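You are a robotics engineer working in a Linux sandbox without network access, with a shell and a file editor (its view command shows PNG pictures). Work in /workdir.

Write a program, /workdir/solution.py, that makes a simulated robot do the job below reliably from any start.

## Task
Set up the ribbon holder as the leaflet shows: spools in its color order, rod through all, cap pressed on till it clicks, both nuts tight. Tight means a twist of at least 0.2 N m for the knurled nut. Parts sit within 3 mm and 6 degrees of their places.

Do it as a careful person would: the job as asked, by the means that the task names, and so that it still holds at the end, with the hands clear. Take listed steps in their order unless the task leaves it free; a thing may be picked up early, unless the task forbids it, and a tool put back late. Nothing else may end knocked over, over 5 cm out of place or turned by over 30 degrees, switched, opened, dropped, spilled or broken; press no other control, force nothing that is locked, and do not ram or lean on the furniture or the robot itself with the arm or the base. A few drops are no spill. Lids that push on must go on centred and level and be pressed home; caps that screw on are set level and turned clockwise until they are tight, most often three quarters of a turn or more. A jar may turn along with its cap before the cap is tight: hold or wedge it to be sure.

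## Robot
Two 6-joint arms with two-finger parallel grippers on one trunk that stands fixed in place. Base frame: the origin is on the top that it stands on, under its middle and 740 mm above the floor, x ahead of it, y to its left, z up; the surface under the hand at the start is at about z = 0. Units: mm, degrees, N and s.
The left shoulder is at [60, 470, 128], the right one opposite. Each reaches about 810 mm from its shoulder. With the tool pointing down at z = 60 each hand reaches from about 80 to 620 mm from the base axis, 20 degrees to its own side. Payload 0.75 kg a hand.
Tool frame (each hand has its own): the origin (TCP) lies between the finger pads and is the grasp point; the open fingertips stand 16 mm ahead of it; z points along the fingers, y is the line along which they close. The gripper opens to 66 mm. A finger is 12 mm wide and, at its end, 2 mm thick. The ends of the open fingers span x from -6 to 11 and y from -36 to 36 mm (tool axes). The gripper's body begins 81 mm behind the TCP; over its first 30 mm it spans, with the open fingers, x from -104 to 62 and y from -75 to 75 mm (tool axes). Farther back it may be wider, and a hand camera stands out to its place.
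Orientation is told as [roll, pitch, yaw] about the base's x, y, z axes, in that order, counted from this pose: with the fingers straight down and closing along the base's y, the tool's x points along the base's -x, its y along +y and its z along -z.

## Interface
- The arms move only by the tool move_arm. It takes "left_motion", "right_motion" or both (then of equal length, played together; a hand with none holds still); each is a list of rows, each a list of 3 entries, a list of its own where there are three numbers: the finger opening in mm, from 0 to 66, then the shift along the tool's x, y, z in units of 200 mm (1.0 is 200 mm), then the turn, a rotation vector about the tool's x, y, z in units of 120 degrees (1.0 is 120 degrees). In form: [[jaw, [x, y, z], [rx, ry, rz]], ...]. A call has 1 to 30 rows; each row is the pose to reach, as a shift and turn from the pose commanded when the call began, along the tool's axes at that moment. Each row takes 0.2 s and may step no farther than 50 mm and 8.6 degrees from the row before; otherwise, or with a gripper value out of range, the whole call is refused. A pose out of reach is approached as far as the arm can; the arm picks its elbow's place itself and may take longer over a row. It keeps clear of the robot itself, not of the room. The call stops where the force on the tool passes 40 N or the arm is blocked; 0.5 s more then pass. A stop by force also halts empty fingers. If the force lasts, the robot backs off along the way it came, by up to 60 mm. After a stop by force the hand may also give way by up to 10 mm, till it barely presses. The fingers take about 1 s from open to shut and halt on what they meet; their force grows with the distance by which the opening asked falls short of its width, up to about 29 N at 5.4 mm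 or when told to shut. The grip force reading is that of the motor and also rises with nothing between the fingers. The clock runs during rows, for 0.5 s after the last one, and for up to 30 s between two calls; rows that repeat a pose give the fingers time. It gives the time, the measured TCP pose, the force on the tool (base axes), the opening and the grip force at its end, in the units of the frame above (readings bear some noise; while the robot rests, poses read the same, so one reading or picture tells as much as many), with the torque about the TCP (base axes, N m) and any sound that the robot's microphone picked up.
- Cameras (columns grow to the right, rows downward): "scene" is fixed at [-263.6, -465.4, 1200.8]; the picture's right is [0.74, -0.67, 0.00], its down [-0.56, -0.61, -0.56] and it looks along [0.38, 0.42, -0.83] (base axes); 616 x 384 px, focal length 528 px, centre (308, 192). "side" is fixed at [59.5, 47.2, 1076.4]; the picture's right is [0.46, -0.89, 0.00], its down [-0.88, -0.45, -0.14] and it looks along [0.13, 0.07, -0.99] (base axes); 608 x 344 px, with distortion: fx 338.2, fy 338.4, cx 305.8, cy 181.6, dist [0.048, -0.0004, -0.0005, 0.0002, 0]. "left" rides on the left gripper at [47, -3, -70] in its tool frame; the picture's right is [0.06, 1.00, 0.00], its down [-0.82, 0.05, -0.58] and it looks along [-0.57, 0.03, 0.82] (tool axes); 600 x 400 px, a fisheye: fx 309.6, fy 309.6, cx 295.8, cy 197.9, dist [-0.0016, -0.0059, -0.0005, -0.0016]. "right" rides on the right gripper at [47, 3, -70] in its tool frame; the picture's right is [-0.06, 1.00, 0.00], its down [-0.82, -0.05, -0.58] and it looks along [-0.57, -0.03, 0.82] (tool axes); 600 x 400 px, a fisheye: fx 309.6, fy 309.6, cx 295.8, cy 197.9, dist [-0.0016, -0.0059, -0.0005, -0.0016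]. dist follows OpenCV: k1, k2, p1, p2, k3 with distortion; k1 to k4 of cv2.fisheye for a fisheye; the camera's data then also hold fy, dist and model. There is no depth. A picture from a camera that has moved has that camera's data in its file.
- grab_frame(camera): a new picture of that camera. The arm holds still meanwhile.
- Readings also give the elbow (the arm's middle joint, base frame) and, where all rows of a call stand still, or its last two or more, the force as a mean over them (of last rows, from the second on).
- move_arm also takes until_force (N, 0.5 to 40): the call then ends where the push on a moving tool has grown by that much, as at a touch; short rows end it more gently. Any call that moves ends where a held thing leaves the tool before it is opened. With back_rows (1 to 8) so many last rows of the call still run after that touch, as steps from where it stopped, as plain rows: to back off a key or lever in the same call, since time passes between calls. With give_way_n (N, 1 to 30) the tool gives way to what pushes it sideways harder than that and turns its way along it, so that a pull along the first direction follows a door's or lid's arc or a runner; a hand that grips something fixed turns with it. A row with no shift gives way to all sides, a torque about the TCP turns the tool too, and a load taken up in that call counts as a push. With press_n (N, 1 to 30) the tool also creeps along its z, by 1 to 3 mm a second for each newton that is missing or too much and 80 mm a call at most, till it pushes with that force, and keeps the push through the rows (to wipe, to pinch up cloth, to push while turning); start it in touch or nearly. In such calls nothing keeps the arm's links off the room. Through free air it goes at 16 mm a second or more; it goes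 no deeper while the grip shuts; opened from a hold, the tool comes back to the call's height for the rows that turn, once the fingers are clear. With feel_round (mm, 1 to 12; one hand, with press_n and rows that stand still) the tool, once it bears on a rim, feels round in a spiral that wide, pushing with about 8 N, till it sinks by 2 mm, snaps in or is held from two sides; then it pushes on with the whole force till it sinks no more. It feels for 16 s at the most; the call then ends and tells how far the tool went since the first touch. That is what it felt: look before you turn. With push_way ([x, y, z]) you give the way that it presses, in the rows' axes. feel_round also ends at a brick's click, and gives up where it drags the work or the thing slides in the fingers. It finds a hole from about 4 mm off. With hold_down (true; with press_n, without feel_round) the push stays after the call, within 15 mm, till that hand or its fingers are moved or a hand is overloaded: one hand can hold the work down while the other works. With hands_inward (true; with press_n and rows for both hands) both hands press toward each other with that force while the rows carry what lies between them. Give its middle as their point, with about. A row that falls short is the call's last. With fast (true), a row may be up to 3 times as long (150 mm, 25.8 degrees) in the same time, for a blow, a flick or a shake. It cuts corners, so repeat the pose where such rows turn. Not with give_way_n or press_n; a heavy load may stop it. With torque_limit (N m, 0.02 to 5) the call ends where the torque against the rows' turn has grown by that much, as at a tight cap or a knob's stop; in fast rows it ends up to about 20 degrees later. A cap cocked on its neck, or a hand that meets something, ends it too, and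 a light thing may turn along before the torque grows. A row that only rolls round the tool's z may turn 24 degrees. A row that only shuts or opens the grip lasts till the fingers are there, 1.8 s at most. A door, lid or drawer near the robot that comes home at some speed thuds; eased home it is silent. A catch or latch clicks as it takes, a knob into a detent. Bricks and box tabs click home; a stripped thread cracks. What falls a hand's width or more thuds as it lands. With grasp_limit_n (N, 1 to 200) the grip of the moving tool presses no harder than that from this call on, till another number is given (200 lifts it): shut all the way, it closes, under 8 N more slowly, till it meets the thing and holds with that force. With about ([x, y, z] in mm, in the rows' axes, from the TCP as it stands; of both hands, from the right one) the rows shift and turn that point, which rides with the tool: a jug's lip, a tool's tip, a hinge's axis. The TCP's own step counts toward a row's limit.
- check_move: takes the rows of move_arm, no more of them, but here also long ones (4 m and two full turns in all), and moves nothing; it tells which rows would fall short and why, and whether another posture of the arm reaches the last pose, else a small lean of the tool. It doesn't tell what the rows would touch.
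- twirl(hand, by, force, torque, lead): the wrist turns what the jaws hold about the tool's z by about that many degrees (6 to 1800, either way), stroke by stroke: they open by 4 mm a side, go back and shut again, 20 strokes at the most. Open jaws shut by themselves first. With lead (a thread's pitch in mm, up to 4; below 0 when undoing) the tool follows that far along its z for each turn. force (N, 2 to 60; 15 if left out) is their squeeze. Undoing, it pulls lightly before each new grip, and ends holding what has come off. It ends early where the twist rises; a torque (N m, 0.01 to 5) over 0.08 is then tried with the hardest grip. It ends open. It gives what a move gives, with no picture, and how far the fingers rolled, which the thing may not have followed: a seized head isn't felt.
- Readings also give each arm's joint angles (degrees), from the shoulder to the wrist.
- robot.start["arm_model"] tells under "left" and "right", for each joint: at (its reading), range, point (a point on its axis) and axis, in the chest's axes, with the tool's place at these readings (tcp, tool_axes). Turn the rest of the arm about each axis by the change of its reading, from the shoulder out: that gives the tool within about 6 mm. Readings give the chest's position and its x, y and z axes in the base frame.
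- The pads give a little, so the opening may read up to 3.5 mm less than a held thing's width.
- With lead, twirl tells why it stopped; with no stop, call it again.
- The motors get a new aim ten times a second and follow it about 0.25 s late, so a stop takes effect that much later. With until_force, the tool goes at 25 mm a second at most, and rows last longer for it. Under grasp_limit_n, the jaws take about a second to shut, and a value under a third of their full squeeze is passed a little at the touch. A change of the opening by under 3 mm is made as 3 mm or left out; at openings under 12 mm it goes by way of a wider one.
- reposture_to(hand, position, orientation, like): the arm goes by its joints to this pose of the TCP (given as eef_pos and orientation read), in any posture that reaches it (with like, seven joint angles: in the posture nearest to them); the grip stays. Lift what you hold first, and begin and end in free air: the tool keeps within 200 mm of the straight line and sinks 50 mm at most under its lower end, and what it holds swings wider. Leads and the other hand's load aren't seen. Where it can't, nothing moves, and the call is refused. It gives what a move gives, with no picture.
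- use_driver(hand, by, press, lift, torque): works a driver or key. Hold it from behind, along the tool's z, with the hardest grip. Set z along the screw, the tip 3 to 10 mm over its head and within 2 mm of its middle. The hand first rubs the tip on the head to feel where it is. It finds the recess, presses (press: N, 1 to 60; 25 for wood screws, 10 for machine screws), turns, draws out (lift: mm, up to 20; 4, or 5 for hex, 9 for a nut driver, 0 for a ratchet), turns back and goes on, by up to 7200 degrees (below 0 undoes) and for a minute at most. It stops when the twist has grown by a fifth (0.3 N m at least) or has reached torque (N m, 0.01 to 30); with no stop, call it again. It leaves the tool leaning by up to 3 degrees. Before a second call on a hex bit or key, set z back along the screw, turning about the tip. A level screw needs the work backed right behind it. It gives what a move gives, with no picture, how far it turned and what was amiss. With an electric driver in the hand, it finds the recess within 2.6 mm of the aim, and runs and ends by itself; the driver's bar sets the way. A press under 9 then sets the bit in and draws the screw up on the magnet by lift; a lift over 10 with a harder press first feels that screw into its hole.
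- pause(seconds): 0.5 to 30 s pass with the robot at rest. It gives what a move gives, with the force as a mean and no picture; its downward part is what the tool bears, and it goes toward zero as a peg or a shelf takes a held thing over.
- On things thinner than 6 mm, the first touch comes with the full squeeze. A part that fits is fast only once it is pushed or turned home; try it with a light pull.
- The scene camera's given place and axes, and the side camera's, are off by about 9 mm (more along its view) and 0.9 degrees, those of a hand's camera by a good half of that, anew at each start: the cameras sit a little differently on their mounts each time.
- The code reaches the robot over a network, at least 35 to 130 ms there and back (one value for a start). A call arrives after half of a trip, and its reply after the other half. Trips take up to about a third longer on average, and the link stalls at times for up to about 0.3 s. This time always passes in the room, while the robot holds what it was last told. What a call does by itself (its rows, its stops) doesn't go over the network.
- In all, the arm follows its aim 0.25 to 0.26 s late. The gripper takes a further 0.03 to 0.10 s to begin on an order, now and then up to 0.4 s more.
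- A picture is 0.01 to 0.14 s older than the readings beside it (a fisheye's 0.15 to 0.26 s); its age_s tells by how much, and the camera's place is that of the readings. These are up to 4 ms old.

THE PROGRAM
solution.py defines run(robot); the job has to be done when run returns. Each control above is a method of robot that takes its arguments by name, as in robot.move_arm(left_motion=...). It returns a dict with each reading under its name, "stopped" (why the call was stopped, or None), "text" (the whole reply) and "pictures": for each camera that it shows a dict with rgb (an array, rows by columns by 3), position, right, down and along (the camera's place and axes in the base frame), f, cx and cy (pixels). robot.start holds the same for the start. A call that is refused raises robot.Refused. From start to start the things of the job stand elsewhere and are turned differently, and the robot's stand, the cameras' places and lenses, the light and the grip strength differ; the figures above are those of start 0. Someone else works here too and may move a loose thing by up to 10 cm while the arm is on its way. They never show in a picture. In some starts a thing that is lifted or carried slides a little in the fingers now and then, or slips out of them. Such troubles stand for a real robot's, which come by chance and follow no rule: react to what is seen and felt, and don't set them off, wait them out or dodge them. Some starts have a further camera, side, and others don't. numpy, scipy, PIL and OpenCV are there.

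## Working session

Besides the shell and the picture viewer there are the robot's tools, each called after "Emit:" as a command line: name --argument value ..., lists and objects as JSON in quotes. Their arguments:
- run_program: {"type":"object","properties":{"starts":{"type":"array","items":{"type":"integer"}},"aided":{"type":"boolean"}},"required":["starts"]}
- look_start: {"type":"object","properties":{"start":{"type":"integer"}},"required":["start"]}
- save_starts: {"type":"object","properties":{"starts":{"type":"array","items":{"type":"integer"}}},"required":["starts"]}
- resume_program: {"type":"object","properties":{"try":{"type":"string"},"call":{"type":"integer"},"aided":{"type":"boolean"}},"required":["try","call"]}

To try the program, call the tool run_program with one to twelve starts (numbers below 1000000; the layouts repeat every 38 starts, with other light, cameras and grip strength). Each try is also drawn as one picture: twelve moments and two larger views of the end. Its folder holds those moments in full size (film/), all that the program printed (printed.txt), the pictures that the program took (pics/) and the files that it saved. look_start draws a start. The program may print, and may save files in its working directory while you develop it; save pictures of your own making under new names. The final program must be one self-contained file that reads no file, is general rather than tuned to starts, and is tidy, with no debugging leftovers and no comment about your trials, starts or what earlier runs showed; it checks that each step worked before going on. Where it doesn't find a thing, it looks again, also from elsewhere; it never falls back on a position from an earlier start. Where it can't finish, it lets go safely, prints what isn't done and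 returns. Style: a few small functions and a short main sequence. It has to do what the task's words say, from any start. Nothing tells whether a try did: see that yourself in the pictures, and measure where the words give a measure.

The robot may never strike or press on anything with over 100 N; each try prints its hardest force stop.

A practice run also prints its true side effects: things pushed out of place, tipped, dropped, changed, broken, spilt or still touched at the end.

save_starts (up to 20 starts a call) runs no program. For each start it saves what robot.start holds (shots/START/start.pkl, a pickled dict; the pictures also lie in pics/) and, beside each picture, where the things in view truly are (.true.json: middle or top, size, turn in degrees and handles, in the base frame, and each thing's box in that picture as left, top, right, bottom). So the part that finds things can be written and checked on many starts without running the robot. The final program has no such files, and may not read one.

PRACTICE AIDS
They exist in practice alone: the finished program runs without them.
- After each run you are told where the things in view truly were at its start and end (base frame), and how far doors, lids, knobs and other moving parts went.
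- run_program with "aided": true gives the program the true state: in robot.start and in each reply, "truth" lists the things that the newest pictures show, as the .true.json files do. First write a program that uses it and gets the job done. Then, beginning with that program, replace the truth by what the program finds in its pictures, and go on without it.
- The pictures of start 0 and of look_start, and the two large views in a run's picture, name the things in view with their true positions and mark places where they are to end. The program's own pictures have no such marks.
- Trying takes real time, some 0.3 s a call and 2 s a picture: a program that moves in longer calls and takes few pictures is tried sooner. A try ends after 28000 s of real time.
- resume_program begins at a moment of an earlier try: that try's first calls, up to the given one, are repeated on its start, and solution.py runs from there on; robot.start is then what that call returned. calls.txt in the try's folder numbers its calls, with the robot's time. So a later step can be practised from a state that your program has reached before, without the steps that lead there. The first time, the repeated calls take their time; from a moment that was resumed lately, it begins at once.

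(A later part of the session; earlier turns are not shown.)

```bash
cd /workdir && cat src/d_vision.py
```

```text
# ---------------------------------------------------------------- pictures

# hue from, hue to, least and most saturation, least and most brightness (the table's is 1)
COLOURS = {
    'holder': (105, 165, 0.12, 0.6, 0.12, 9),
    'pink': (320, 355, 0.2, 0.7, 0.2, 9),
    'brass': (33, 52, 0.58, 2, 0.15, 1.3),
    'white': (5, 80, 0.025, 0.38, 0.45, 9),
    'dark': (0, 360, -1, 0.3, -1, 0.53),
    'steel': (0, 360, -1, 0.045, -1, 9),
    'red': (348, 372, 0.4, 2, 0.2, 9),
    'orange': (13, 28, 0.58, 2, 0.5, 9),
    'yellow': (36, 58, 0.45, 2, 0.3, 9),
    'green': (112, 165, 0.36, 2, 0.15, 9),
    'blue': (203, 235, 0.36, 2, 0.2, 9),
}
TABLE_RGB = np.array([0.92, 0.98, 1.0])


def ramp(value, edge, width):
    return np.clip((value - edge) / width + 0.5, 0, 1)


class Picture:
    """A hand camera's picture, white-balanced, with the camera's pose and what hides parts of it."""

    def __init__(self, data, frame, gains):
        self.data, self.frame, self.hiding = data, frame, []
        self.rgb = data['rgb'].astype(np.float32) * np.float32(gains)
        shades = self.rgb[::3, ::3].reshape(-1, 3) / TABLE_RGB
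        table = shades[(np.ptp(shades, axis=1) < 0.07 * shades[:, 1]) & (shades[:, 1] > 0.45), 1]
        if len(table) > 1500:
            self.rgb /= np.median(table)
        self.hsv = cv2.cvtColor(cv2.GaussianBlur(self.rgb, (0, 0), 0.8), cv2.COLOR_RGB2HSV)
        self.focal = np.array([data['f'], data['fy']])
        self.centre = np.array([data['cx'], data['cy']])
        self.masks = {}
        self.clear = np.zeros(self.rgb.shape[:2], np.float32)
        cv2.circle(self.clear, tuple(self.centre.astype(int).tolist()), int(self.focal[0]) - 4, 1.0, -1)
        cv2.rectangle(self.clear, (0, 0), (self.clear.shape[1] - 1, self.clear.shape[0] - 1), 0.0, 7)

    def bend(self, angle):
        return angle * (1 + sum(k * angle ** (2 * n + 2) for n, k in enumerate(self.data['dist'])))

    def project(self, points):
        local = apply(inv(self.frame), points)
        radius = np.hypot(local[..., 0], local[..., 1]) + 1e-9
        angle = np.minimum(np.arctan2(radius, local[..., 2]), 1.4)
        return local[..., :2] * (self.bend(angle) / radius)[..., None] * self.focal + self.centre

    def rays(self, pixels):
        offset = (np.asarray(pixels, float) - self.centre) / self.focal
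        angle = bent = np.linalg.norm(offset, axis=-1, keepdims=True)
        for _ in range(4):
            angle = angle + bent - self.bend(angle)
        return np.concatenate([unit(offset) * np.sin(angle), np.cos(angle)], axis=-1) @ self.frame[:3, :3].T

    def at_height(self, pixels, height):
        rays = self.rays(pixels)
        return self.frame[:3, 3] + rays * (height - self.frame[2, 3]) / np.minimum(rays[..., 2:], -1e-3)

    def slant(self, points):
        """The angle from the vertical at which the camera sees points."""
        return np.degrees(np.arccos(unit(self.frame[:3, 3] - points)[..., 2]))

    def covered(self, shape, frame):
        """Which pixels a shape covers."""
        rows, columns = self.clear.shape
        rays = self.rays(np.mgrid[1.5:columns:4, 1.5:rows:4].T.reshape(-1, 2)) @ frame[:3, :3]
        hit = np.isfinite(shape.depth(apply(inv(frame), self.frame[:3, 3]), rays))
        return cv2.dilate(cv2.resize(np.float32(hit).reshape(-1, columns // 4), (columns, rows)), None, iterations=2)

    def shows(self, pixels):
        return sample(self.clear, pixels) > 0.6

    def unhidden(self, points, things):
        """Which points lie behind none of the things."""
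        free = np.ones(len(points), bool)
        for shape, frame in things:
            eye = apply(inv(frame), self.frame[:3, 3])
            free[free] = shape.depth(eye, apply(inv(frame), points[free]) - eye) > 0.995
        return free

    def mask(self, colour):
        """How well each pixel matches a colour, from 0 to 1."""
        if ' ' in colour and colour not in self.masks:
            self.masks[colour] = np.max([self.mask(each) for each in colour.split()], axis=0)
        if colour not in self.masks:
            hue, saturation, value = cv2.split(self.hsv)
            low, high, pale, deep, dim, bright = COLOURS[colour]
            fits = ramp(saturation, pale, 0.02 + 0.2 * abs(pale)) * ramp(-saturation, -deep, 0.08)
            fits *= ramp(value, dim, 0.1) * ramp(-value, -bright, 0.15)
            if high - low < 360:
                fits *= ramp(-np.abs(wrap(hue - (low + high) / 2)), (low - high) / 2, 8)
            self.masks[colour] = fits.astype(np.float32)
        return self.masks[colour]


def sample(image, pixels):
    if pixels.size == 0:
        return np.zeros(pixels.shape[:-1] + image.shape[2:], np.float32)
    grid = np.float32(pixels).reshape(-1, pixels.shape[-2], 2)
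    values = cv2.remap(image, grid, None, cv2.INTER_LINEAR, borderMode=cv2.BORDER_REPLICATE)
    return values.reshape(pixels.shape[:-1] + image.shape[2:])


# ---------------------------------------------------------------- fitting shapes to edges


def visible_edges(picture, shape, frame, outline_only):
    """Edge points that should show: their indices, pixels, outward normals and which lie on the outline."""
    eye = apply(inv(frame), picture.frame[:3, 3])
    facing = (shape.faces * unit(eye - shape.points)[:, None]).sum(2)
    contour = (facing.prod(1) < 0) & (facing.max(1) > 0.12 * shape.sharp) & ~shape.of_hole
    crease = shape.sharp & (facing.min(1) > 0.2) | shape.of_hole & (facing[:, 0] > 0.2)
    index = np.flatnonzero(contour if outline_only else contour | crease)
    index = index[picture.unhidden(apply(frame, shape.points[index]), [(shape, frame)])]
    points = apply(frame, shape.points[index])
    pixels = picture.project(points)
    along = unit(picture.project(points + 0.1 * shape.tangents[index] @ frame[:3, :3].T) - pixels)
    normals = along[:, ::-1] * [1, -1]
    outward = picture.project(points + 0.1 * shape.faces[index].sum(1) @ frame[:3, :3].T) - pixels
    normals *= np.sign((normals * outward).sum(1))[:, None]
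    beyond = picture.rays(pixels + 3 * normals) @ frame[:3, :3]
    outline = contour[index] & np.isinf(shape.depth(eye, beyond))
    keep = outline if outline_only else np.ones(len(index), bool)
    return index[keep], pixels[keep], normals[keep], outline[keep]


def match_edges(picture, shape, frame, reach):
    """Looks up to reach pixels across each edge; returns points, pixels found, normals and weights."""
    coarse = reach > 5
    edges = visible_edges(picture, shape, frame, coarse)
    seen = picture.shows(edges[1]) & picture.unhidden(apply(frame, shape.points[edges[0]]), picture.hiding)
    index, pixels, normals, outline = (part[seen] for part in edges)
    if len(index) == 0:
        return np.zeros((0, 3)), pixels, normals, np.zeros(0)
    stride = 1.0 if coarse else 0.5
    steps = np.arange(-reach - 3, reach + 3.1, stride)
    lines = pixels[:, None] + steps[:, None] * normals[:, None]
    fits = sample(picture.mask(shape.colour), lines)
    before, after = np.roll(fits, int(2.5 / stride), 1), np.roll(fits, -int(2.5 / stride), 1)
    if coarse:
        strength = -gaussian_filter1d(fits, 1.5, axis=1, order=1) * 0.5
    else:
        along = normals[:, None, ::-1] * [1, -1]
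        colours = sum(sample(picture.rgb, lines + k * along) for k in (-1.2, 0, 1.2)) / 3
        slope = gaussian_filter1d(colours, 1.4, axis=1, order=1) / stride
        grey = slope.mean(2)
        strength = np.sqrt(grey ** 2 + 3 * ((slope - grey[..., None]) ** 2).sum(2))
    peak = (strength >= np.roll(strength, 1, 1)) & (strength > np.roll(strength, -1, 1)) & (np.abs(steps) <= reach)
    gate = np.where(outline[:, None], np.clip(1.5 * (before - after), 0, 1), np.maximum(before, after))
    if 'steel' in shape.colour and not coarse:
        gate = np.maximum(gate, 0.7)
    score = np.minimum(strength, 0.12) * gate * peak * picture.shows(lines)
    rows, best = np.arange(len(index)), np.clip((score * np.exp(-(steps / reach) ** 2)).argmax(1), 1, len(steps) - 2)
    low, top, high = (strength[rows, best + k] for k in (-1, 0, 1))
    offset = steps[best] + stride * np.clip(0.5 * (high - low) / (2 * top - low - high + 1e-9), -1, 1)
    return shape.points[index], pixels + offset[:, None] * normals, normals, ramp(score[rows, best], 0.035, 0.05)


def edge_system(picture, matches, frame, pivot):
    """Edge misses in pixels, and how they change as the thing moves about the pivot."""
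    local, found, normals, _ = matches
    points = apply(frame, local)
    pixels = picture.project(points)
    pull = np.stack([((picture.project(points + 0.01 * axis) - pixels) * normals).sum(1) * 100
                     for axis in pivot[:3, :3].T], axis=1)
    turn = np.cross(apply(inv(pivot), points), pull) * np.pi / 180
    return ((found - pixels) * normals).sum(1), np.c_[pull, turn]


class Fit:
    """A fitted pose, the share of edges that agree with it, their number and what they tell about it."""

    def __init__(self, frame, share, count, information):
        self.frame, self.share, self.count, self.information = frame, share, count, information


def fit(shape, pictures, guess, sigma, reaches=(12, 8, 4, 3, 2), pivot=None):
    """Moves a shape from a guess onto its edges; sigma is the guess's doubt along and about the pivot's axes."""
    pivot = guess if pivot is None else pivot
    offset, prior, change = inv(pivot) @ guess, np.diag(1.0 / np.square(sigma)), np.zeros(6)
    for reach in reaches:
        matches = [match_edges(picture, shape, pivot @ offset, reach) for picture in pictures]
        trust = np.concatenate([match[3] for match in matches])
        for scale in (0.6, 0.35, 0.25):
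            systems = [edge_system(p, m, pivot @ offset, pivot) for p, m in zip(pictures, matches)]
            miss, slope = (np.concatenate(part) for part in zip(*systems))
            weight = trust / (1 + (miss / (scale * reach)) ** 2) ** 2 / max(1.0, reach / 3) ** 2
            information = slope.T @ (slope * weight[:, None])
            step = np.linalg.solve(information + prior, slope.T @ (weight * miss) - prior @ change)
            change += step
            pivot = pivot @ pose(step[:3], step[3:])
    agree = int(((np.abs(miss) < 1.0) & (trust > 0.3)).sum())
    return Fit(pivot @ offset, agree / max(1, len(miss)), agree, information)


def outline_scores(shape, picture, frame, shifts):
    """For each shift of a pose: how well the outline frames the shape's colour, and how much of it shows."""
    index, _, normals, _ = visible_edges(picture, shape, frame, True)
    if len(index) < 8:
        return np.zeros((2, len(shifts)))
    some = slice(None, None, 1 + len(index) // 70)
    pixels = picture.project(apply(frame, shape.points[index[some]]) + shifts[:, None])
    mask, shown = picture.mask(shape.colour), picture.shows(pixels)
    contrast = sum(sample(mask, pixels - k * normals[some]) - sample(mask, pixels + k * normals[some]) for k in (1.5, 4))
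    return (contrast * shown).mean(1) / 2, shown.mean(1)


def level_grid(span, stride):
    steps = np.arange(-span, span + 0.1, stride)
    return np.array([[x, y, 0] for x in steps for y in steps])


def seek(shape, pictures, guess, shifts, yaws=(0,), most=1):
    """The shifts and turns of a guess, apart from each other, whose outlines best frame the shape's colour."""
    frames = [pose(guess[:3, 3], Z * yaw) @ shifted(guess, -guess[:3, 3]) for yaw in yaws]
    scores = np.array([sum(outline_scores(shape, picture, frame, shifts)[0] for picture in pictures)
                       for frame in frames])
    best = []
    while len(best) < most and (not best or scores.max() > 0.2):
        turn, place = np.unravel_index(scores.argmax(), scores.shape)
        best.append(shifted(frames[turn], shifts[place]))
        scores[:, np.linalg.norm(shifts - shifts[place], axis=1) < 25] = -1
    return best


def blobs(picture, colour, height):
    """For each patch of a colour, the 3 mm cells that it would cover if it lay at that height."""
    mask = cv2.morphologyEx(np.uint8(picture.mask(colour) * picture.clear > 0.5), cv2.MORPH_OPEN, np.ones((3, 3)))
    count, labels = cv2.connectedComponents(cv2.morphologyEx(mask, cv2.MORPH_CLOSE, np.ones((7, 7))))
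    for label in range(1, count):
        points = picture.at_height(np.argwhere(labels == label)[:, ::-1], height)
        points = points[picture.slant(points) < 52]
        if len(points) > 40:
            cells = np.unique((points[:, :2] / 3).round(), axis=0) * 3
            yield np.c_[cells, np.zeros(len(cells))]


def contrast(shape, pictures, frame):
    """How well a shape's outline frames its colour in the pictures, up to 1."""
    framed, shown = sum(np.ravel(outline_scores(shape, picture, frame, np.zeros((1, 3)))) for picture in pictures)
    return framed / max(shown, 0.5)


def refit(shape, pictures, guess, doubt=5.0):
    """Fits a resting part anew; returns a score up to 1 and its pose."""
    points = apply(guess, shape.points[::5])
    pictures = [picture for picture in pictures if picture.shows(picture.project(points)).mean() > 0.4]
    pictures = sorted(pictures, key=lambda picture: picture.slant(points.mean(0)))[:2]
    if not pictures:
        return 0.0, guess
    nearest = min(norm(picture.frame[:3, 3] - guess[:3, 3]) for picture in pictures)
    reaches = [reach for reach in (30, 20, 12, 8, 6) if reach < 600 * doubt / nearest] + [4, 3, 2]
    found = fit(shape, pictures, guess, (doubt, doubt, 1, 0.3, 0.3, 8), reaches, pose(guess[:3, 3]))
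    return found.share * contrast(shape, pictures, found.frame), found.frame


def sightings(kind, rest, pictures, ground):
    """Where the pictures may show a part that rests in this way, as (score, pose)."""
    patches = [(picture.slant(cells.mean(0)), picture, cells) for picture in pictures
               for cells in blobs(picture, kind.rough.colour.split()[0], rest[2, 3]) if kind.area[0] < 9 * len(cells) < kind.area[1]]
    tried = []
    for _, picture, cells in sorted(patches, key=lambda patch: patch[0]):
        middle = cells.mean(0)
        if ground(middle) is None or sum(norm(middle - other) < 10 for other in tried) > 1:
            continue
        tried.append(middle)
        shifts = (cells - middle)[::1 + len(cells) // 300]
        for guess in seek(kind.rough, [picture], shifted(rest, middle + Z * ground(middle)), shifts, kind.yaws, 4):
            if contrast(kind.rough, [picture], guess) > 0.2:
                yield refit(kind.rough, pictures, guess)


def table_gains(rgb):
    """Gains that give the table, which fills most of a picture's upper part, its known colour."""
    pixels = np.float32(rgb[10:140, 60:540]).reshape(-1, 3) + 1
    plain = (pixels.min(1) > 0.62 * pixels.max(1)) & (pixels.max(1) > 60) & (pixels[:, 2] > 0.9 * pixels[:, 1])
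    return TABLE_RGB / np.median(pixels[plain] if plain.sum() > 2000 else pixels, axis=0)
```

```bash
cd /workdir && cat src/e_arm.py src/f_calib.py
```

```text
# ---------------------------------------------------------------- an arm

JOINTS = [0, 1, 3, 4, 5, 6]
OPEN = 66.0
STIFFNESS = np.array([2.6, 6.0, 6.5, 1.3, 2.5, 1.0])  # N m for each degree that a joint trails its command
HOLDER_NEAR = np.array([345.0, 110.0, 0.0])


class Trouble(Exception):
    """A step did not work."""


def rotation_of(columns, position):
    frame = pose(position)
    frame[:3, :3] = Rotation.from_matrix(np.transpose(columns)).as_matrix()
    return frame


def lag(angles, way):
    """How far a command must lie beyond joint angles: for the arm's weight, and for friction the way they go."""
    sin, cos = (f(np.radians([angles[1] + 11, angles[1] + angles[2], angles[3], angles[4]])) for f in (np.sin, np.cos))
    reach = 1.04 * sin[0] + 0.75 * sin[1] + 0.23 * (sin[1] * cos[3] + cos[1] * sin[3] * cos[2])
    sag = np.array([0, -reach, -0.37 * sin[1], 0.53 * sin[1] * sin[2] * sin[3], 0, 0])
    return sag + way * np.array([0.14, 0.38 + 0.52 * abs(reach), 0.32, 0.14, 0.2, 0.17])


class Arm:
    """One arm, with its joint errors, its friction and its camera's place."""

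    def __init__(self, robot, side):
        self.robot, self.side = robot, side
        model = robot.start['arm_model'][side]
        self.chest = rotation_of(robot.start['chest axes'], robot.start['chest position'])
        self.axes, self.points = unit(np.array(model['axis'])[JOINTS]), np.array(model['point'])[JOINTS]
        self.rest, self.limits = np.array(model['at'])[JOINTS], np.array(model['range'])[JOINTS].T
        self.home = rotation_of(model['tool_axes'], model['tcp'])
        self.base = pose(-HOLDER_NEAR)
        self.offsets = np.zeros(6)
        self.trims, self.lost = np.zeros((2, 6)), True
        self.jaw, self.thing, self.held = OPEN, None, None
        self.note(robot.start)
        self.command = self.angles.copy()
        data = robot.start['pictures'][side]
        camera = rotation_of([data['right'], data['down'], data['along']], data['position'])
        self.mount = inv(self.forward(self.angles)) @ self.base @ camera
        self.gains = table_gains(data['rgb'])

    def chain(self, angles):
        """The tool's pose at these joint angles, and how it moves per degree of each joint."""
        frame, axes, points = self.base @ self.chest, [], []
        for axis, point, change in zip(self.axes, self.points, angles - self.rest):
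            turn = pose(turn=axis * change)
            turn[:3, 3] = point - turn[:3, :3] @ point
            frame = frame @ turn
            axes.append(frame[:3, :3] @ axis)
            points.append(apply(frame, point))
        frame = frame @ self.home
        return frame, np.c_[np.radians(np.cross(axes, frame[:3, 3] - np.array(points))), axes].T

    def forward(self, angles):
        return self.chain(angles)[0]

    def solve(self, goal, angles):
        """Joint angles for a pose, found from the given ones; None if it is out of reach."""
        for _ in range(40):
            frame, slopes = self.chain(angles)
            miss = np.r_[goal[:3, 3] - frame[:3, 3], twist(goal @ inv(frame))[3:]]
            if norm(miss) < 0.002:
                return angles
            step = np.linalg.solve(slopes.T @ slopes + 1e-4 * np.eye(6), slopes.T @ miss)
            angles = angles + step / max(1.0, np.abs(step[:5]).max() / 15)
            angles[2] = max(angles[2], 4.0)
        return None

    def posture(self, goal, margin=8):
        """Joint angles for a true pose, well inside their ranges; None if there are none."""
        offset = apply(inv(self.base @ self.chest), goal[:3, 3]) - self.points[1]
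        swing = self.rest[0] + self.axes[0, 2] * wrap(heading(offset) - heading(self.points[4] - self.points[1]))
        angles = self.solve(goal, np.array([swing, 15, 80, 0, 80, 0]))
        if angles is None:
            return None
        angles[5] = wrap(angles[5])
        slack = np.minimum(angles - self.offsets - self.limits[0], self.limits[1] - angles + self.offsets)
        return angles if slack.min() > margin and slack[2] > 2 * margin and angles[4] > 15 else None

    def note(self, reply):
        self.reply = reply
        turn = Rotation.from_euler('xyz', reply[f'{self.side}_orientation'], degrees=True).as_rotvec(degrees=True)
        read = np.array(reply[f'{self.side}_joint angles'])[JOINTS]
        frame, slopes = self.chain(read)
        told = self.base @ pose(reply[f'{self.side}_eef_pos'], turn) @ DOWN
        miss = np.r_[told[:3, 3] - frame[:3, 3], twist(told @ inv(frame))[3:]]
        weights = np.repeat([1 / 0.13, 1 / 0.04], 3) ** 2
        self.angles = read + np.linalg.solve(slopes.T * weights @ slopes + np.eye(6) / 0.035 ** 2,
                                             slopes.T * weights @ miss)
        self.opening = reply[f'{self.side}_opening']
        self.force, self.torque = (np.array(reply[f'{self.side}_{name}']) for name in ('force', 'ft_torque'))

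    @property
    def shoulder(self):
        return apply(self.base @ self.chest, self.points[1])

    @property
    def tool(self):
        """Where the tool truly is."""
        return self.forward(self.angles + self.offsets)

    def rows(self, commands):
        start = inv(self.forward(self.command))
        steps = [twist(start @ self.forward(command)) for command in commands]
        for before, step in zip(steps, steps[1:]):
            step[3:] -= 360 * unit(step[3:]) * (norm(step[3:] - before[3:]) > 180)
        return {f'{self.side}_motion': [[self.jaw, (step[:3] / 200).tolist(), (step[3:] / 120).tolist()] for step in steps]}

    def play(self, commands, **options):
        """Sends a list of joint commands as rows of move_arm."""
        for first in range(0, len(commands), 30):
            batch = commands[first:first + 30]
            self.note(self.robot.move_arm(**self.rows(batch), **options))
            self.command = batch[-1]
            if self.reply['stopped']:
                log('STOPPED', self.side, self.reply['stopped'])
                return self.lose_track()

    def lose_track(self):
        """Guesses the command after the robot has changed it by itself."""
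        self.command, self.lost = self.ahead(self.angles), True

    def ahead(self, angles, way=0):
        """The command that brings the joints to these readings if they come that way."""
        return angles + lag(angles, way) + (self.trims[0] * (1 + way) + self.trims[1] * (1 - way)) / 2

    def path(self, start, goal, speed):
        """True joint angles, row by row, along a straight line; big turns go the way the wrist allows."""
        frame = self.forward(start)
        change = twist(inv(frame) @ goal)
        swings = norm(change[3:]) > 25 or norm(change[:3]) > 200
        end = self.posture(goal, 3) if swings else self.solve(goal, start)
        if end is None:
            raise Trouble(f'the {self.side} arm does not reach {goal[:3, 3].round()}')
        turn = np.abs(end - start)[3:].max() if swings else 0
        count = int(np.ceil(max(norm(change[:3]) / speed, norm(change[3:]) / 6, turn / 6, 1)))
        route = []
        for part in np.arange(1, count + 1) / count:
            between = start + part * (end - start)
            waypoint = self.forward(between) if swings else frame @ pose(turn=part * change[3:])
            waypoint[:3, 3] = frame[:3, 3] + part * (goal[:3, 3] - frame[:3, 3])
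            exact = self.solve(waypoint, between)
            route.append(between if exact is None else exact)
        return route

    def route(self, goals, speed=30):
        """Joint readings, row by row, from here through true poses."""
        route = [self.angles + self.offsets]
        for goal in goals:
            route += self.path(route[-1], goal, speed)
        return np.array(route) - self.offsets

    def accepts(self, route):
        """Whether the robot would follow a route without coming too near itself."""
        rows = self.rows(route[np.linspace(0, len(route) - 1, 31).round().astype(int)[1:]])
        return 'every row is in reach' in self.robot.check_move(**rows)['text']

    def drive(self, route, learn=True, **options):
        """Follows joint readings with commands that lead them; in free air it learns by how much they must."""
        anchor, ways, run = route[0], [np.zeros(6)], np.zeros(6)
        for angles in route[1:]:
            moves = np.abs(angles - anchor) > 0.08
            way = np.where(moves, np.sign(angles - anchor), ways[-1])
            run = run * (way == ways[-1]) + np.abs(angles - anchor) * moves
            anchor = np.where(moves, angles, anchor)
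            ways.append(way)
        commands = [self.ahead(angles, way) for angles, way in zip(route, [ways[1], *ways[1:]])]
        self.play(self.bridged(commands + commands[-1:]), **options)
        if learn and not self.lost:
            miss = np.clip(route[-1] - self.angles, -0.6, 0.6) * (run > 0.5)
            self.trims = np.clip(self.trims + 0.2 * miss * [ways[-1] > 0, ways[-1] < 0], -0.7, 0.7)

    def move(self, *goals, speed=30, **options):
        """Takes the tool through true poses; speed is mm a row."""
        self.drive(self.route(goals, speed), **options)

    def press(self, force, rows=4):
        """Pushes from where the tool is with about this force, in N along the holder's axes."""
        load = np.degrees(self.chain(self.angles)[1][:3].T @ force) / 1000
        goal = self.ahead(self.angles) + load / STIFFNESS
        self.play(self.bridged([*np.linspace(self.command, goal, rows + 1)[1:], goal]))

    def run_up(self, goal, back, tolerance=1.0, tries=3):
        """Comes to a pose in free air from some way back, again while it misses that line."""
        for _ in range(tries):
            self.move(shifted(goal, back), goal, speed=4)
            if norm(np.cross(self.tool[:3, 3] - goal[:3, 3], unit(back))) < tolerance:
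                break
        log('  run up', _ + 1, self.tool[:3, 3] - goal[:3, 3])

    def bridged(self, commands):
        """The commands, with more put in wherever a step is too long for one row."""
        result = [self.command]
        for command in commands:
            step = twist(inv(self.forward(result[-1])) @ self.forward(command))
            count = int(max(norm(step[:3]) / 45, norm(step[3:]) / 8)) + 1
            result += list(np.linspace(result[-1], command, count + 1)[1:])
        return result[1:]

    def restart(self, goal=None):
        """Goes to a pose in free air by an absolute order, so that the commanded pose is known again."""
        angles = self.ahead(self.angles if goal is None else self.posture(goal, 3) - self.offsets)
        frame = inv(self.base) @ self.forward(angles)
        turn = Rotation.from_matrix((frame @ DOWN)[:3, :3]).as_euler('xyz', degrees=True)
        self.note(self.robot.reposture_to(hand=self.side, position=frame[:3, 3].tolist(), orientation=turn.tolist(),
                                          like=np.insert(angles, 2, 0).tolist()))
        self.command, self.lost = angles, False

    def set_jaw(self, opening):
        self.jaw = float(np.clip(opening, 0, OPEN))
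        self.play(self.bridged([self.ahead(self.angles)] * 2))

    def settle(self, seconds=0.6):
        self.note(self.robot.pause(seconds=seconds))

    def look(self):
        self.settle()
        data = self.robot.grab_frame(camera=self.side)['pictures'][self.side]
        return self.picture(data)

    def picture(self, data):
        """A picture of this hand's camera, with the fingers masked."""
        picture = Picture(data, self.tool @ self.mount, self.gains)
        picture.clear *= 1 - picture.covered(make_fingers(max(round(self.opening), 1)), self.tool)
        return picture


# ---------------------------------------------------------------- calibration on the holder

ORIGIN = np.eye(4)
# the tool's yaw, its lean sideways and towards the shoulder, and its distance from the holder
CALIBRATION_VIEWS = ((0, 0, 0, 190), (50, -15, 0, 130), (100, 10, 10, 150), (30, 20, 20, 110),
                     (-40, 0, 25, 170), (-90, -15, 0, 120), (-45, 15, 0, 100), (10, -10, 5, 100))
# doubts about the base's pose, the joint readings and the camera's mount
CALIBRATION_DOUBT = np.r_[100, 100, 5, 0.7, 0.7, 20, [0.6] * 3, [3] * 3, [5] * 3, [0.5] * 3]


def hand_pose(position, yaw=0.0, lean=(0, 0, 0)):
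    """The tool pointing down, turned by yaw, then leaned by a rotation vector."""
    return pose(position, lean) @ pose(turn=Z * yaw) @ DOWN


def backed(frame, distance):
    return frame @ pose(-Z * distance)


class Calibration:
    """Finds where an arm stands in the holder's frame, its joints' errors and its camera's mount."""

    def __init__(self, arm):
        self.arm, self.base, self.mount = arm, arm.base, arm.mount
        self.state, self.sightings = np.zeros(18), {}

    def adopt(self, state):
        self.arm.base = pose(state[:3], state[3:6]) @ self.base
        self.arm.offsets = state[6:12].copy()
        self.arm.mount = pose(state[12:15], state[15:]) @ self.mount

    def misses(self, state):
        self.adopt(state)
        arm, result = self.arm, [state / CALIBRATION_DOUBT]
        for angles, seen, scale in self.sightings.values():
            tool = ORIGIN if angles is None else arm.forward(angles + arm.offsets)
            result.append(scale @ twist(inv(tool @ arm.mount @ seen)))
        return np.concatenate(result)

    def add(self, angles, picture, found, floor):
        """Takes in a sighting of the holder, or of the fingers if there are no joint angles."""
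        doubt = 9 * inv(found.information + 1e-3 * np.eye(6)) + np.diag(np.repeat(floor, 3) ** 2)
        self.sightings[picture] = angles, inv(picture.frame) @ found.frame, np.linalg.cholesky(inv(doubt)).T
        for _ in range(3):
            miss = self.misses(self.state)
            slopes = np.array([self.misses(self.state + step) - miss for step in 0.01 * np.eye(18)]) * 100
            weight = np.r_[np.ones(18), 1 / np.hypot(1, miss[18:] / 3)]
            self.state -= np.linalg.solve(slopes * weight @ slopes.T, slopes * weight @ miss)
        self.adopt(self.state)

    def see_holder(self, angles, picture):
        picture.frame = self.arm.forward(angles + self.arm.offsets) @ self.arm.mount
        found = fit(HOLDER, [picture], ORIGIN, (6, 6, 6, 2, 2, 2), (20, 12, 8, 4, 3, 2))
        for span, turn in ((24, 8), (90, 24)):
            if found.share < 0.75:
                guess = seek(HOLDER, [picture], ORIGIN, level_grid(span, span / 12), np.arange(-turn, turn + 1, 4))[0]
                other = fit(HOLDER, [picture], guess, (15, 15, 15, 4, 4, 4), (20, 12, 12, 8, 4, 4, 3, 2))
                found = max(found, other, key=lambda each: each.count)
        if found.share > 0.6 and found.count > 100:
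            self.add(angles, picture, found, (0.2, 0.08))

    def see_fingers(self, picture):
        picture = Picture(picture.data, self.arm.mount, self.arm.gains)
        found = fit(make_fingers(self.arm.opening), [picture], ORIGIN, (5, 5, 5, 1, 1, 2), (30, 20, 12, 8, 4, 3, 2))
        if found.share > 0.5:
            self.add(None, picture, found, (0.3, 0.4))

    def run(self):
        arm, views = self.arm, []
        target = np.array([-20, np.sign(arm.shoulder[1]) * 25, 30])
        for yaw, sideways, least, distance in CALIBRATION_VIEWS:
            out = unit((target - arm.shoulder) * [1, 1, 0])
            yaw = heading(out) + yaw * np.sign(arm.shoulder[1])
            tools = [backed(hand_pose(target, yaw, np.cross(out, Z) * lean + out * sideways), distance)
                     for lean in range(least, 46, 5)]
            tools = [tool for tool in tools if arm.posture(tool, 12) is not None and tool[2, 3] > 105]
            if tools:
                arm.move(tools[0])
                picture = arm.look()
                views.append((arm.angles, picture))
                self.see_holder(*views[-1])
        for angles, picture in views[:3]:
            self.see_fingers(picture)
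            self.see_holder(angles, picture)
        if sum(picture in self.sightings for _, picture in views) < 4:
            raise Trouble(f'the {arm.side} camera does not find the holder')
        log(len(self.sightings), self.state, 'rms', np.sqrt((self.misses(self.state)[18:] ** 2).mean()))
```

```bash
cd /workdir && cat src/g_cell.py
```

```text
# ---------------------------------------------------------------- what is where

# where the hands wait and look from, in the robot's frame: x, y, yaw and the lean back towards the robot
PARK = {'left': (295, 400, 0, 0), 'right': (285, -300, 0, 0)}
LOOKOUTS = {'left': ((195, 360, 110, 0), (130, 190, 0, 15), (225, 220, 0, 0), (345, 150, 0, 0), (455, 310, 0, -8),
                     (475, 480, 0, 0), (345, 440, 0, 0), (235, 410, 0, 0)),
            'right': ((130, -140, 0, 10), (215, -130, 0, 0), (345, -90, 0, 0), (420, -190, 0, -8), (345, -300, 0, 0),
                      (225, -270, 0, 10))}
LOOK_HEIGHT = 240.0
WORK_AREA = np.array([[-30, -460], [680, 690]])


class Thing:
    def __init__(self, kind, frame, support=None):
        self.kind, self.frame, self.support = kind, frame, support and (support, frame.copy())

    @property
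    def body(self):
        return self.kind.shape, self.frame

    def apart(self, other):
        return norm(self.frame[:2, 3] - other.frame[:2, 3]) > 15 and gap(self.body, other.body) > -1.5


def raised(frame, height):
    return shifted(frame, Z * max(0.0, height - frame[2, 3]))


class Cell:
    """The arms and all that is known of the table, in the holder's frame."""

    def __init__(self, robot):
        self.arms = self.left, self.right = Arm(robot, 'left'), Arm(robot, 'right')
        self.fixed, self.loose, self.seated, self.views = [(HOLDER, ORIGIN)], [], [], []
        self.leaflet, self.drawn = None, False

    def obstacles(self, without=None):
        return self.fixed + [thing.body for thing in self.loose + self.seated if thing is not without]

    def ground(self, point):
        """The height of what a part would lie on there; None outside the work area."""
        place = apply(inv(self.left.base), point)[:2]
        if ((place > WORK_AREA[0]) & (place < WORK_AREA[1])).all():
            return FLOOR if HOLDER.distances(np.array([[point[0], point[1], FLOOR / 2]]))[0] < 0 else TABLE
        return None

    def room(self, bodies, without=None):
        """The least distance of bodies from the table and from all other things."""
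        least = min(apply(frame, shape.corners)[:, 2].min() - TABLE for shape, frame in bodies)
        return min(least, *(gap(body, other) for body in bodies for other in self.obstacles(without)))

    def station(self, arm, x, y, yaw, lean):
        return hand_pose(apply(arm.base, (x, y, LOOK_HEIGHT)), yaw, Y * lean)

    def way(self, arm, goal, *beyond):
        """Poses that lead up, across and down to a goal, clear of all things and of the robot; None if none do."""
        middle = self.station(arm, *PARK[arm.side])
        ways = [[raised(arm.tool, height), raised(goal, height), goal] for height in (0, 90, 120, 160, 210)]
        for goals in ways + [[raised(arm.tool, 160), middle, raised(goal, 160), goal]]:
            try:
                route = arm.route(goals, 15)
            except Trouble:
                continue
            tools = [arm.forward(angles + arm.offsets) for angles in route]
            bodies = [(make_fingers(arm.jaw if arm.thing is None else round(arm.opening)), ORIGIN), (HAND, ORIGIN)]
            bodies += [(arm.thing.kind.shape, arm.held)] if arm.thing else []
            rooms = np.array([self.room([(shape, tool @ frame) for shape, frame in bodies], arm.thing) for tool in tools])
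            steps = np.arange(len(tools))
            wanted = np.minimum(np.minimum(rooms[0] - 1 + steps, rooms[-1] - 1 + steps[::-1]), 12)
            if (rooms >= wanted).all() and arm.accepts(arm.route([*goals, *beyond], 15)):
                return goals
        return None

    def make_room(self, arm):
        """Parks the other arm, unless it holds something."""
        for other in self.arms:
            park = self.station(other, *PARK[other.side])
            if other is not arm and other.thing is None and norm(other.tool[:3, 3] - park[:3, 3]) > 30:
                self.follow(other, park)

    def travel(self, arm, goal):
        self.make_room(arm)
        self.follow(arm, goal)

    def follow(self, arm, goal):
        if arm.lost:
            arm.restart()
        goals = self.way(arm, goal)
        if goals is None:
            raise Trouble(f'there is no way for the {arm.side} arm to {goal[:3, 3].round()}')
        arm.move(*goals)
        miss = twist(inv(goal) @ arm.tool)
        if arm.reply['stopped'] or norm(miss[:3]) > 16 or norm(miss[3:]) > 3:
            log('MISS', goal[:3, 3], miss)
            arm.restart()
            raise Trouble(f'the {arm.side} arm was held up on its way')

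    def watch(self, arm, target, yaws, lean, distance):
        """Takes a hand to where its camera sees a point at a slant, facing the first of some headings that it can."""
        for yaw in yaws:
            tool = backed(hand_pose(target, yaw, pose(turn=Z * yaw)[:3, 1] * -lean), distance)
            if arm.posture(tool) is not None and self.way(arm, tool):
                return self.travel(arm, tool)
        raise Trouble(f'the {arm.side} camera cannot be brought to {np.round(target)}')

    def look(self, arm):
        picture = arm.look()
        self.mask(picture)
        return picture

    def mask(self, picture):
        picture.hiding = [(HOLDER, ORIGIN)]
        if self.leaflet is not None:
            picture.clear *= 1 - picture.covered(LEAFLET, self.leaflet)

    def survey(self, shift=(0, 0)):
        """Pictures of the whole work area from above."""
        self.views = []
        for arm in self.arms:
            for x, y, yaw, lean in LOOKOUTS[arm.side]:
                try:
                    self.travel(arm, self.station(arm, x + shift[0], y + shift[1], yaw, lean))
                    self.views.append(self.look(arm))
                except Trouble as trouble:
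                    log('LOOKOUT', trouble)
                    continue

    def find(self, kind, pictures, count=1):
        """Adds up to so many parts of a kind from the pictures to the loose things; returns how many."""
        found = []
        for rank, (rest, support) in enumerate(kind.rests):
            found += [(score * (0.85 if rank else 1), Thing(kind, frame, support))
                      for score, frame in sightings(kind, rest, pictures, self.ground) if score > 0.15]
            best = []
            for score, thing in sorted(found, key=lambda each: -each[0]):
                others = self.loose + self.seated + [other for _, other in best]
                if len(best) < count and all(thing.apart(other) for other in others):
                    best.append((score, thing))
            if sum(score > 0.3 for score, _ in best) == count:
                break
        log('find', kind.name, [(round(float(score), 2), twist(thing.frame)[[0, 1, 2, 5]].round().astype(int).tolist()) for score, thing in best])
        self.loose += [thing for _, thing in best]
        self.fixed += [thing.support for _, thing in best if thing.support]
        return len(best)

    def find_leaflet(self):
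        guess = self.left.base @ pose((495, 80, TABLE))
        shifts = np.array([[x, y, 0] for x in range(-60, 61, 5) for y in range(-260, 261, 10)])
        pictures = [picture for picture in self.views if picture.frame[0, 3] > guess[0, 3] - 230]
        found = fit(LEAFLET, pictures, seek(LEAFLET, pictures, guess, shifts, range(-12, 13, 3))[0],
                    (10, 15, 1, 0.3, 1, 3), (12, 8, 4, 3))
        log('leaflet', twist(found.frame), found.share, found.count)
        return found.frame if found.share > 0.35 and found.count > 100 else None


def read_order(leaflet, pictures):
    """The spools' colours from left to right in the leaflet's view from above; None if they can't be read."""
    slope = unit(np.array([152.0, 0, 265]))
    votes = np.zeros((5, len(SPOOLS)))
    for place in range(5):
        patch = np.array([slope * up - Y * (96 + 19 * place + aside) for up in range(52, 69, 2) for aside in (-3, 0, 3)])
        for picture in pictures:
            pixels = picture.project(apply(leaflet, patch))
            if picture.shows(pixels).all() and norm(picture.frame[:3, 3] - apply(leaflet, patch[0])) < 420:
                votes[place] += [sample(picture.mask(colour), pixels).mean() for colour in SPOOLS]
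    order = [list(SPOOLS)[best] for best in votes.argmax(1)]
    log('order', order, votes.max(1), votes.sum(1))
    sure = votes.max(1) > np.maximum(0.5, 0.65 * votes.sum(1))
    return order if len(set(order)) == 5 and sure.all() else None


def spot_holder(arm, picture):
    """Sets the arm's base roughly from a picture of the holder; returns whether it showed."""
    patches = [cells for cells in blobs(picture, 'holder', 25) if 9 * len(cells) > 5000]
    if patches:
        guess = pose(max(patches, key=len).mean(0))
        frame = seek(HOLDER, [picture], guess, level_grid(110, 5), range(-12, 13, 4))[0]
        found = fit(HOLDER, [picture], frame, (15, 15, 15, 4, 4, 4), (20, 12, 12, 8, 4, 4, 3, 2))
        log(arm.side, 'spot', found.share, found.count, twist(found.frame))
        if found.share > 0.5 and found.count > 60:
            arm.base = inv(pose(found.frame[:3, 3] * [1, 1, 0])) @ arm.base
            return True
    return False


def get_ready(cell):
    """Calibrates both arms, finds the parts and reads the leaflet; returns the colour order."""
    left, right = cell.arms
    right.restart(cell.station(right, *PARK['right']))
    for x, y in ((300, 230), (300, 110), (220, 250), (400, 200), (220, 80)):
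        left.restart(cell.station(left, x, y, 0, 0))
        if spot_holder(left, left.look()):
            break
    else:
        raise Trouble('the holder is nowhere to be seen')
    Calibration(left).run()
    left.move(cell.station(left, *PARK['left']))
    right.base = left.base
    Calibration(right).run()
    for shift in ((0, 0), (-25, 40), (20, -50)):
        cell.survey(shift)
        leaflet = cell.find_leaflet()
        order = leaflet is not None and read_order(leaflet, cell.views)
        if order:
            break
    else:
        raise Trouble('the leaflet could not be read')
    cell.leaflet = leaflet
    cell.fixed.append((LEAFLET, leaflet))
    for picture in cell.views:
        cell.mask(picture)
    for kind, count in ((BAR, 1), (NUT, 2), *((spool, 1) for spool in SPOOLS.values()), (ROD, 1), (CAP, 1), (DIVIDER, 4)):
        cell.find(kind, cell.views, count)
    return order
```

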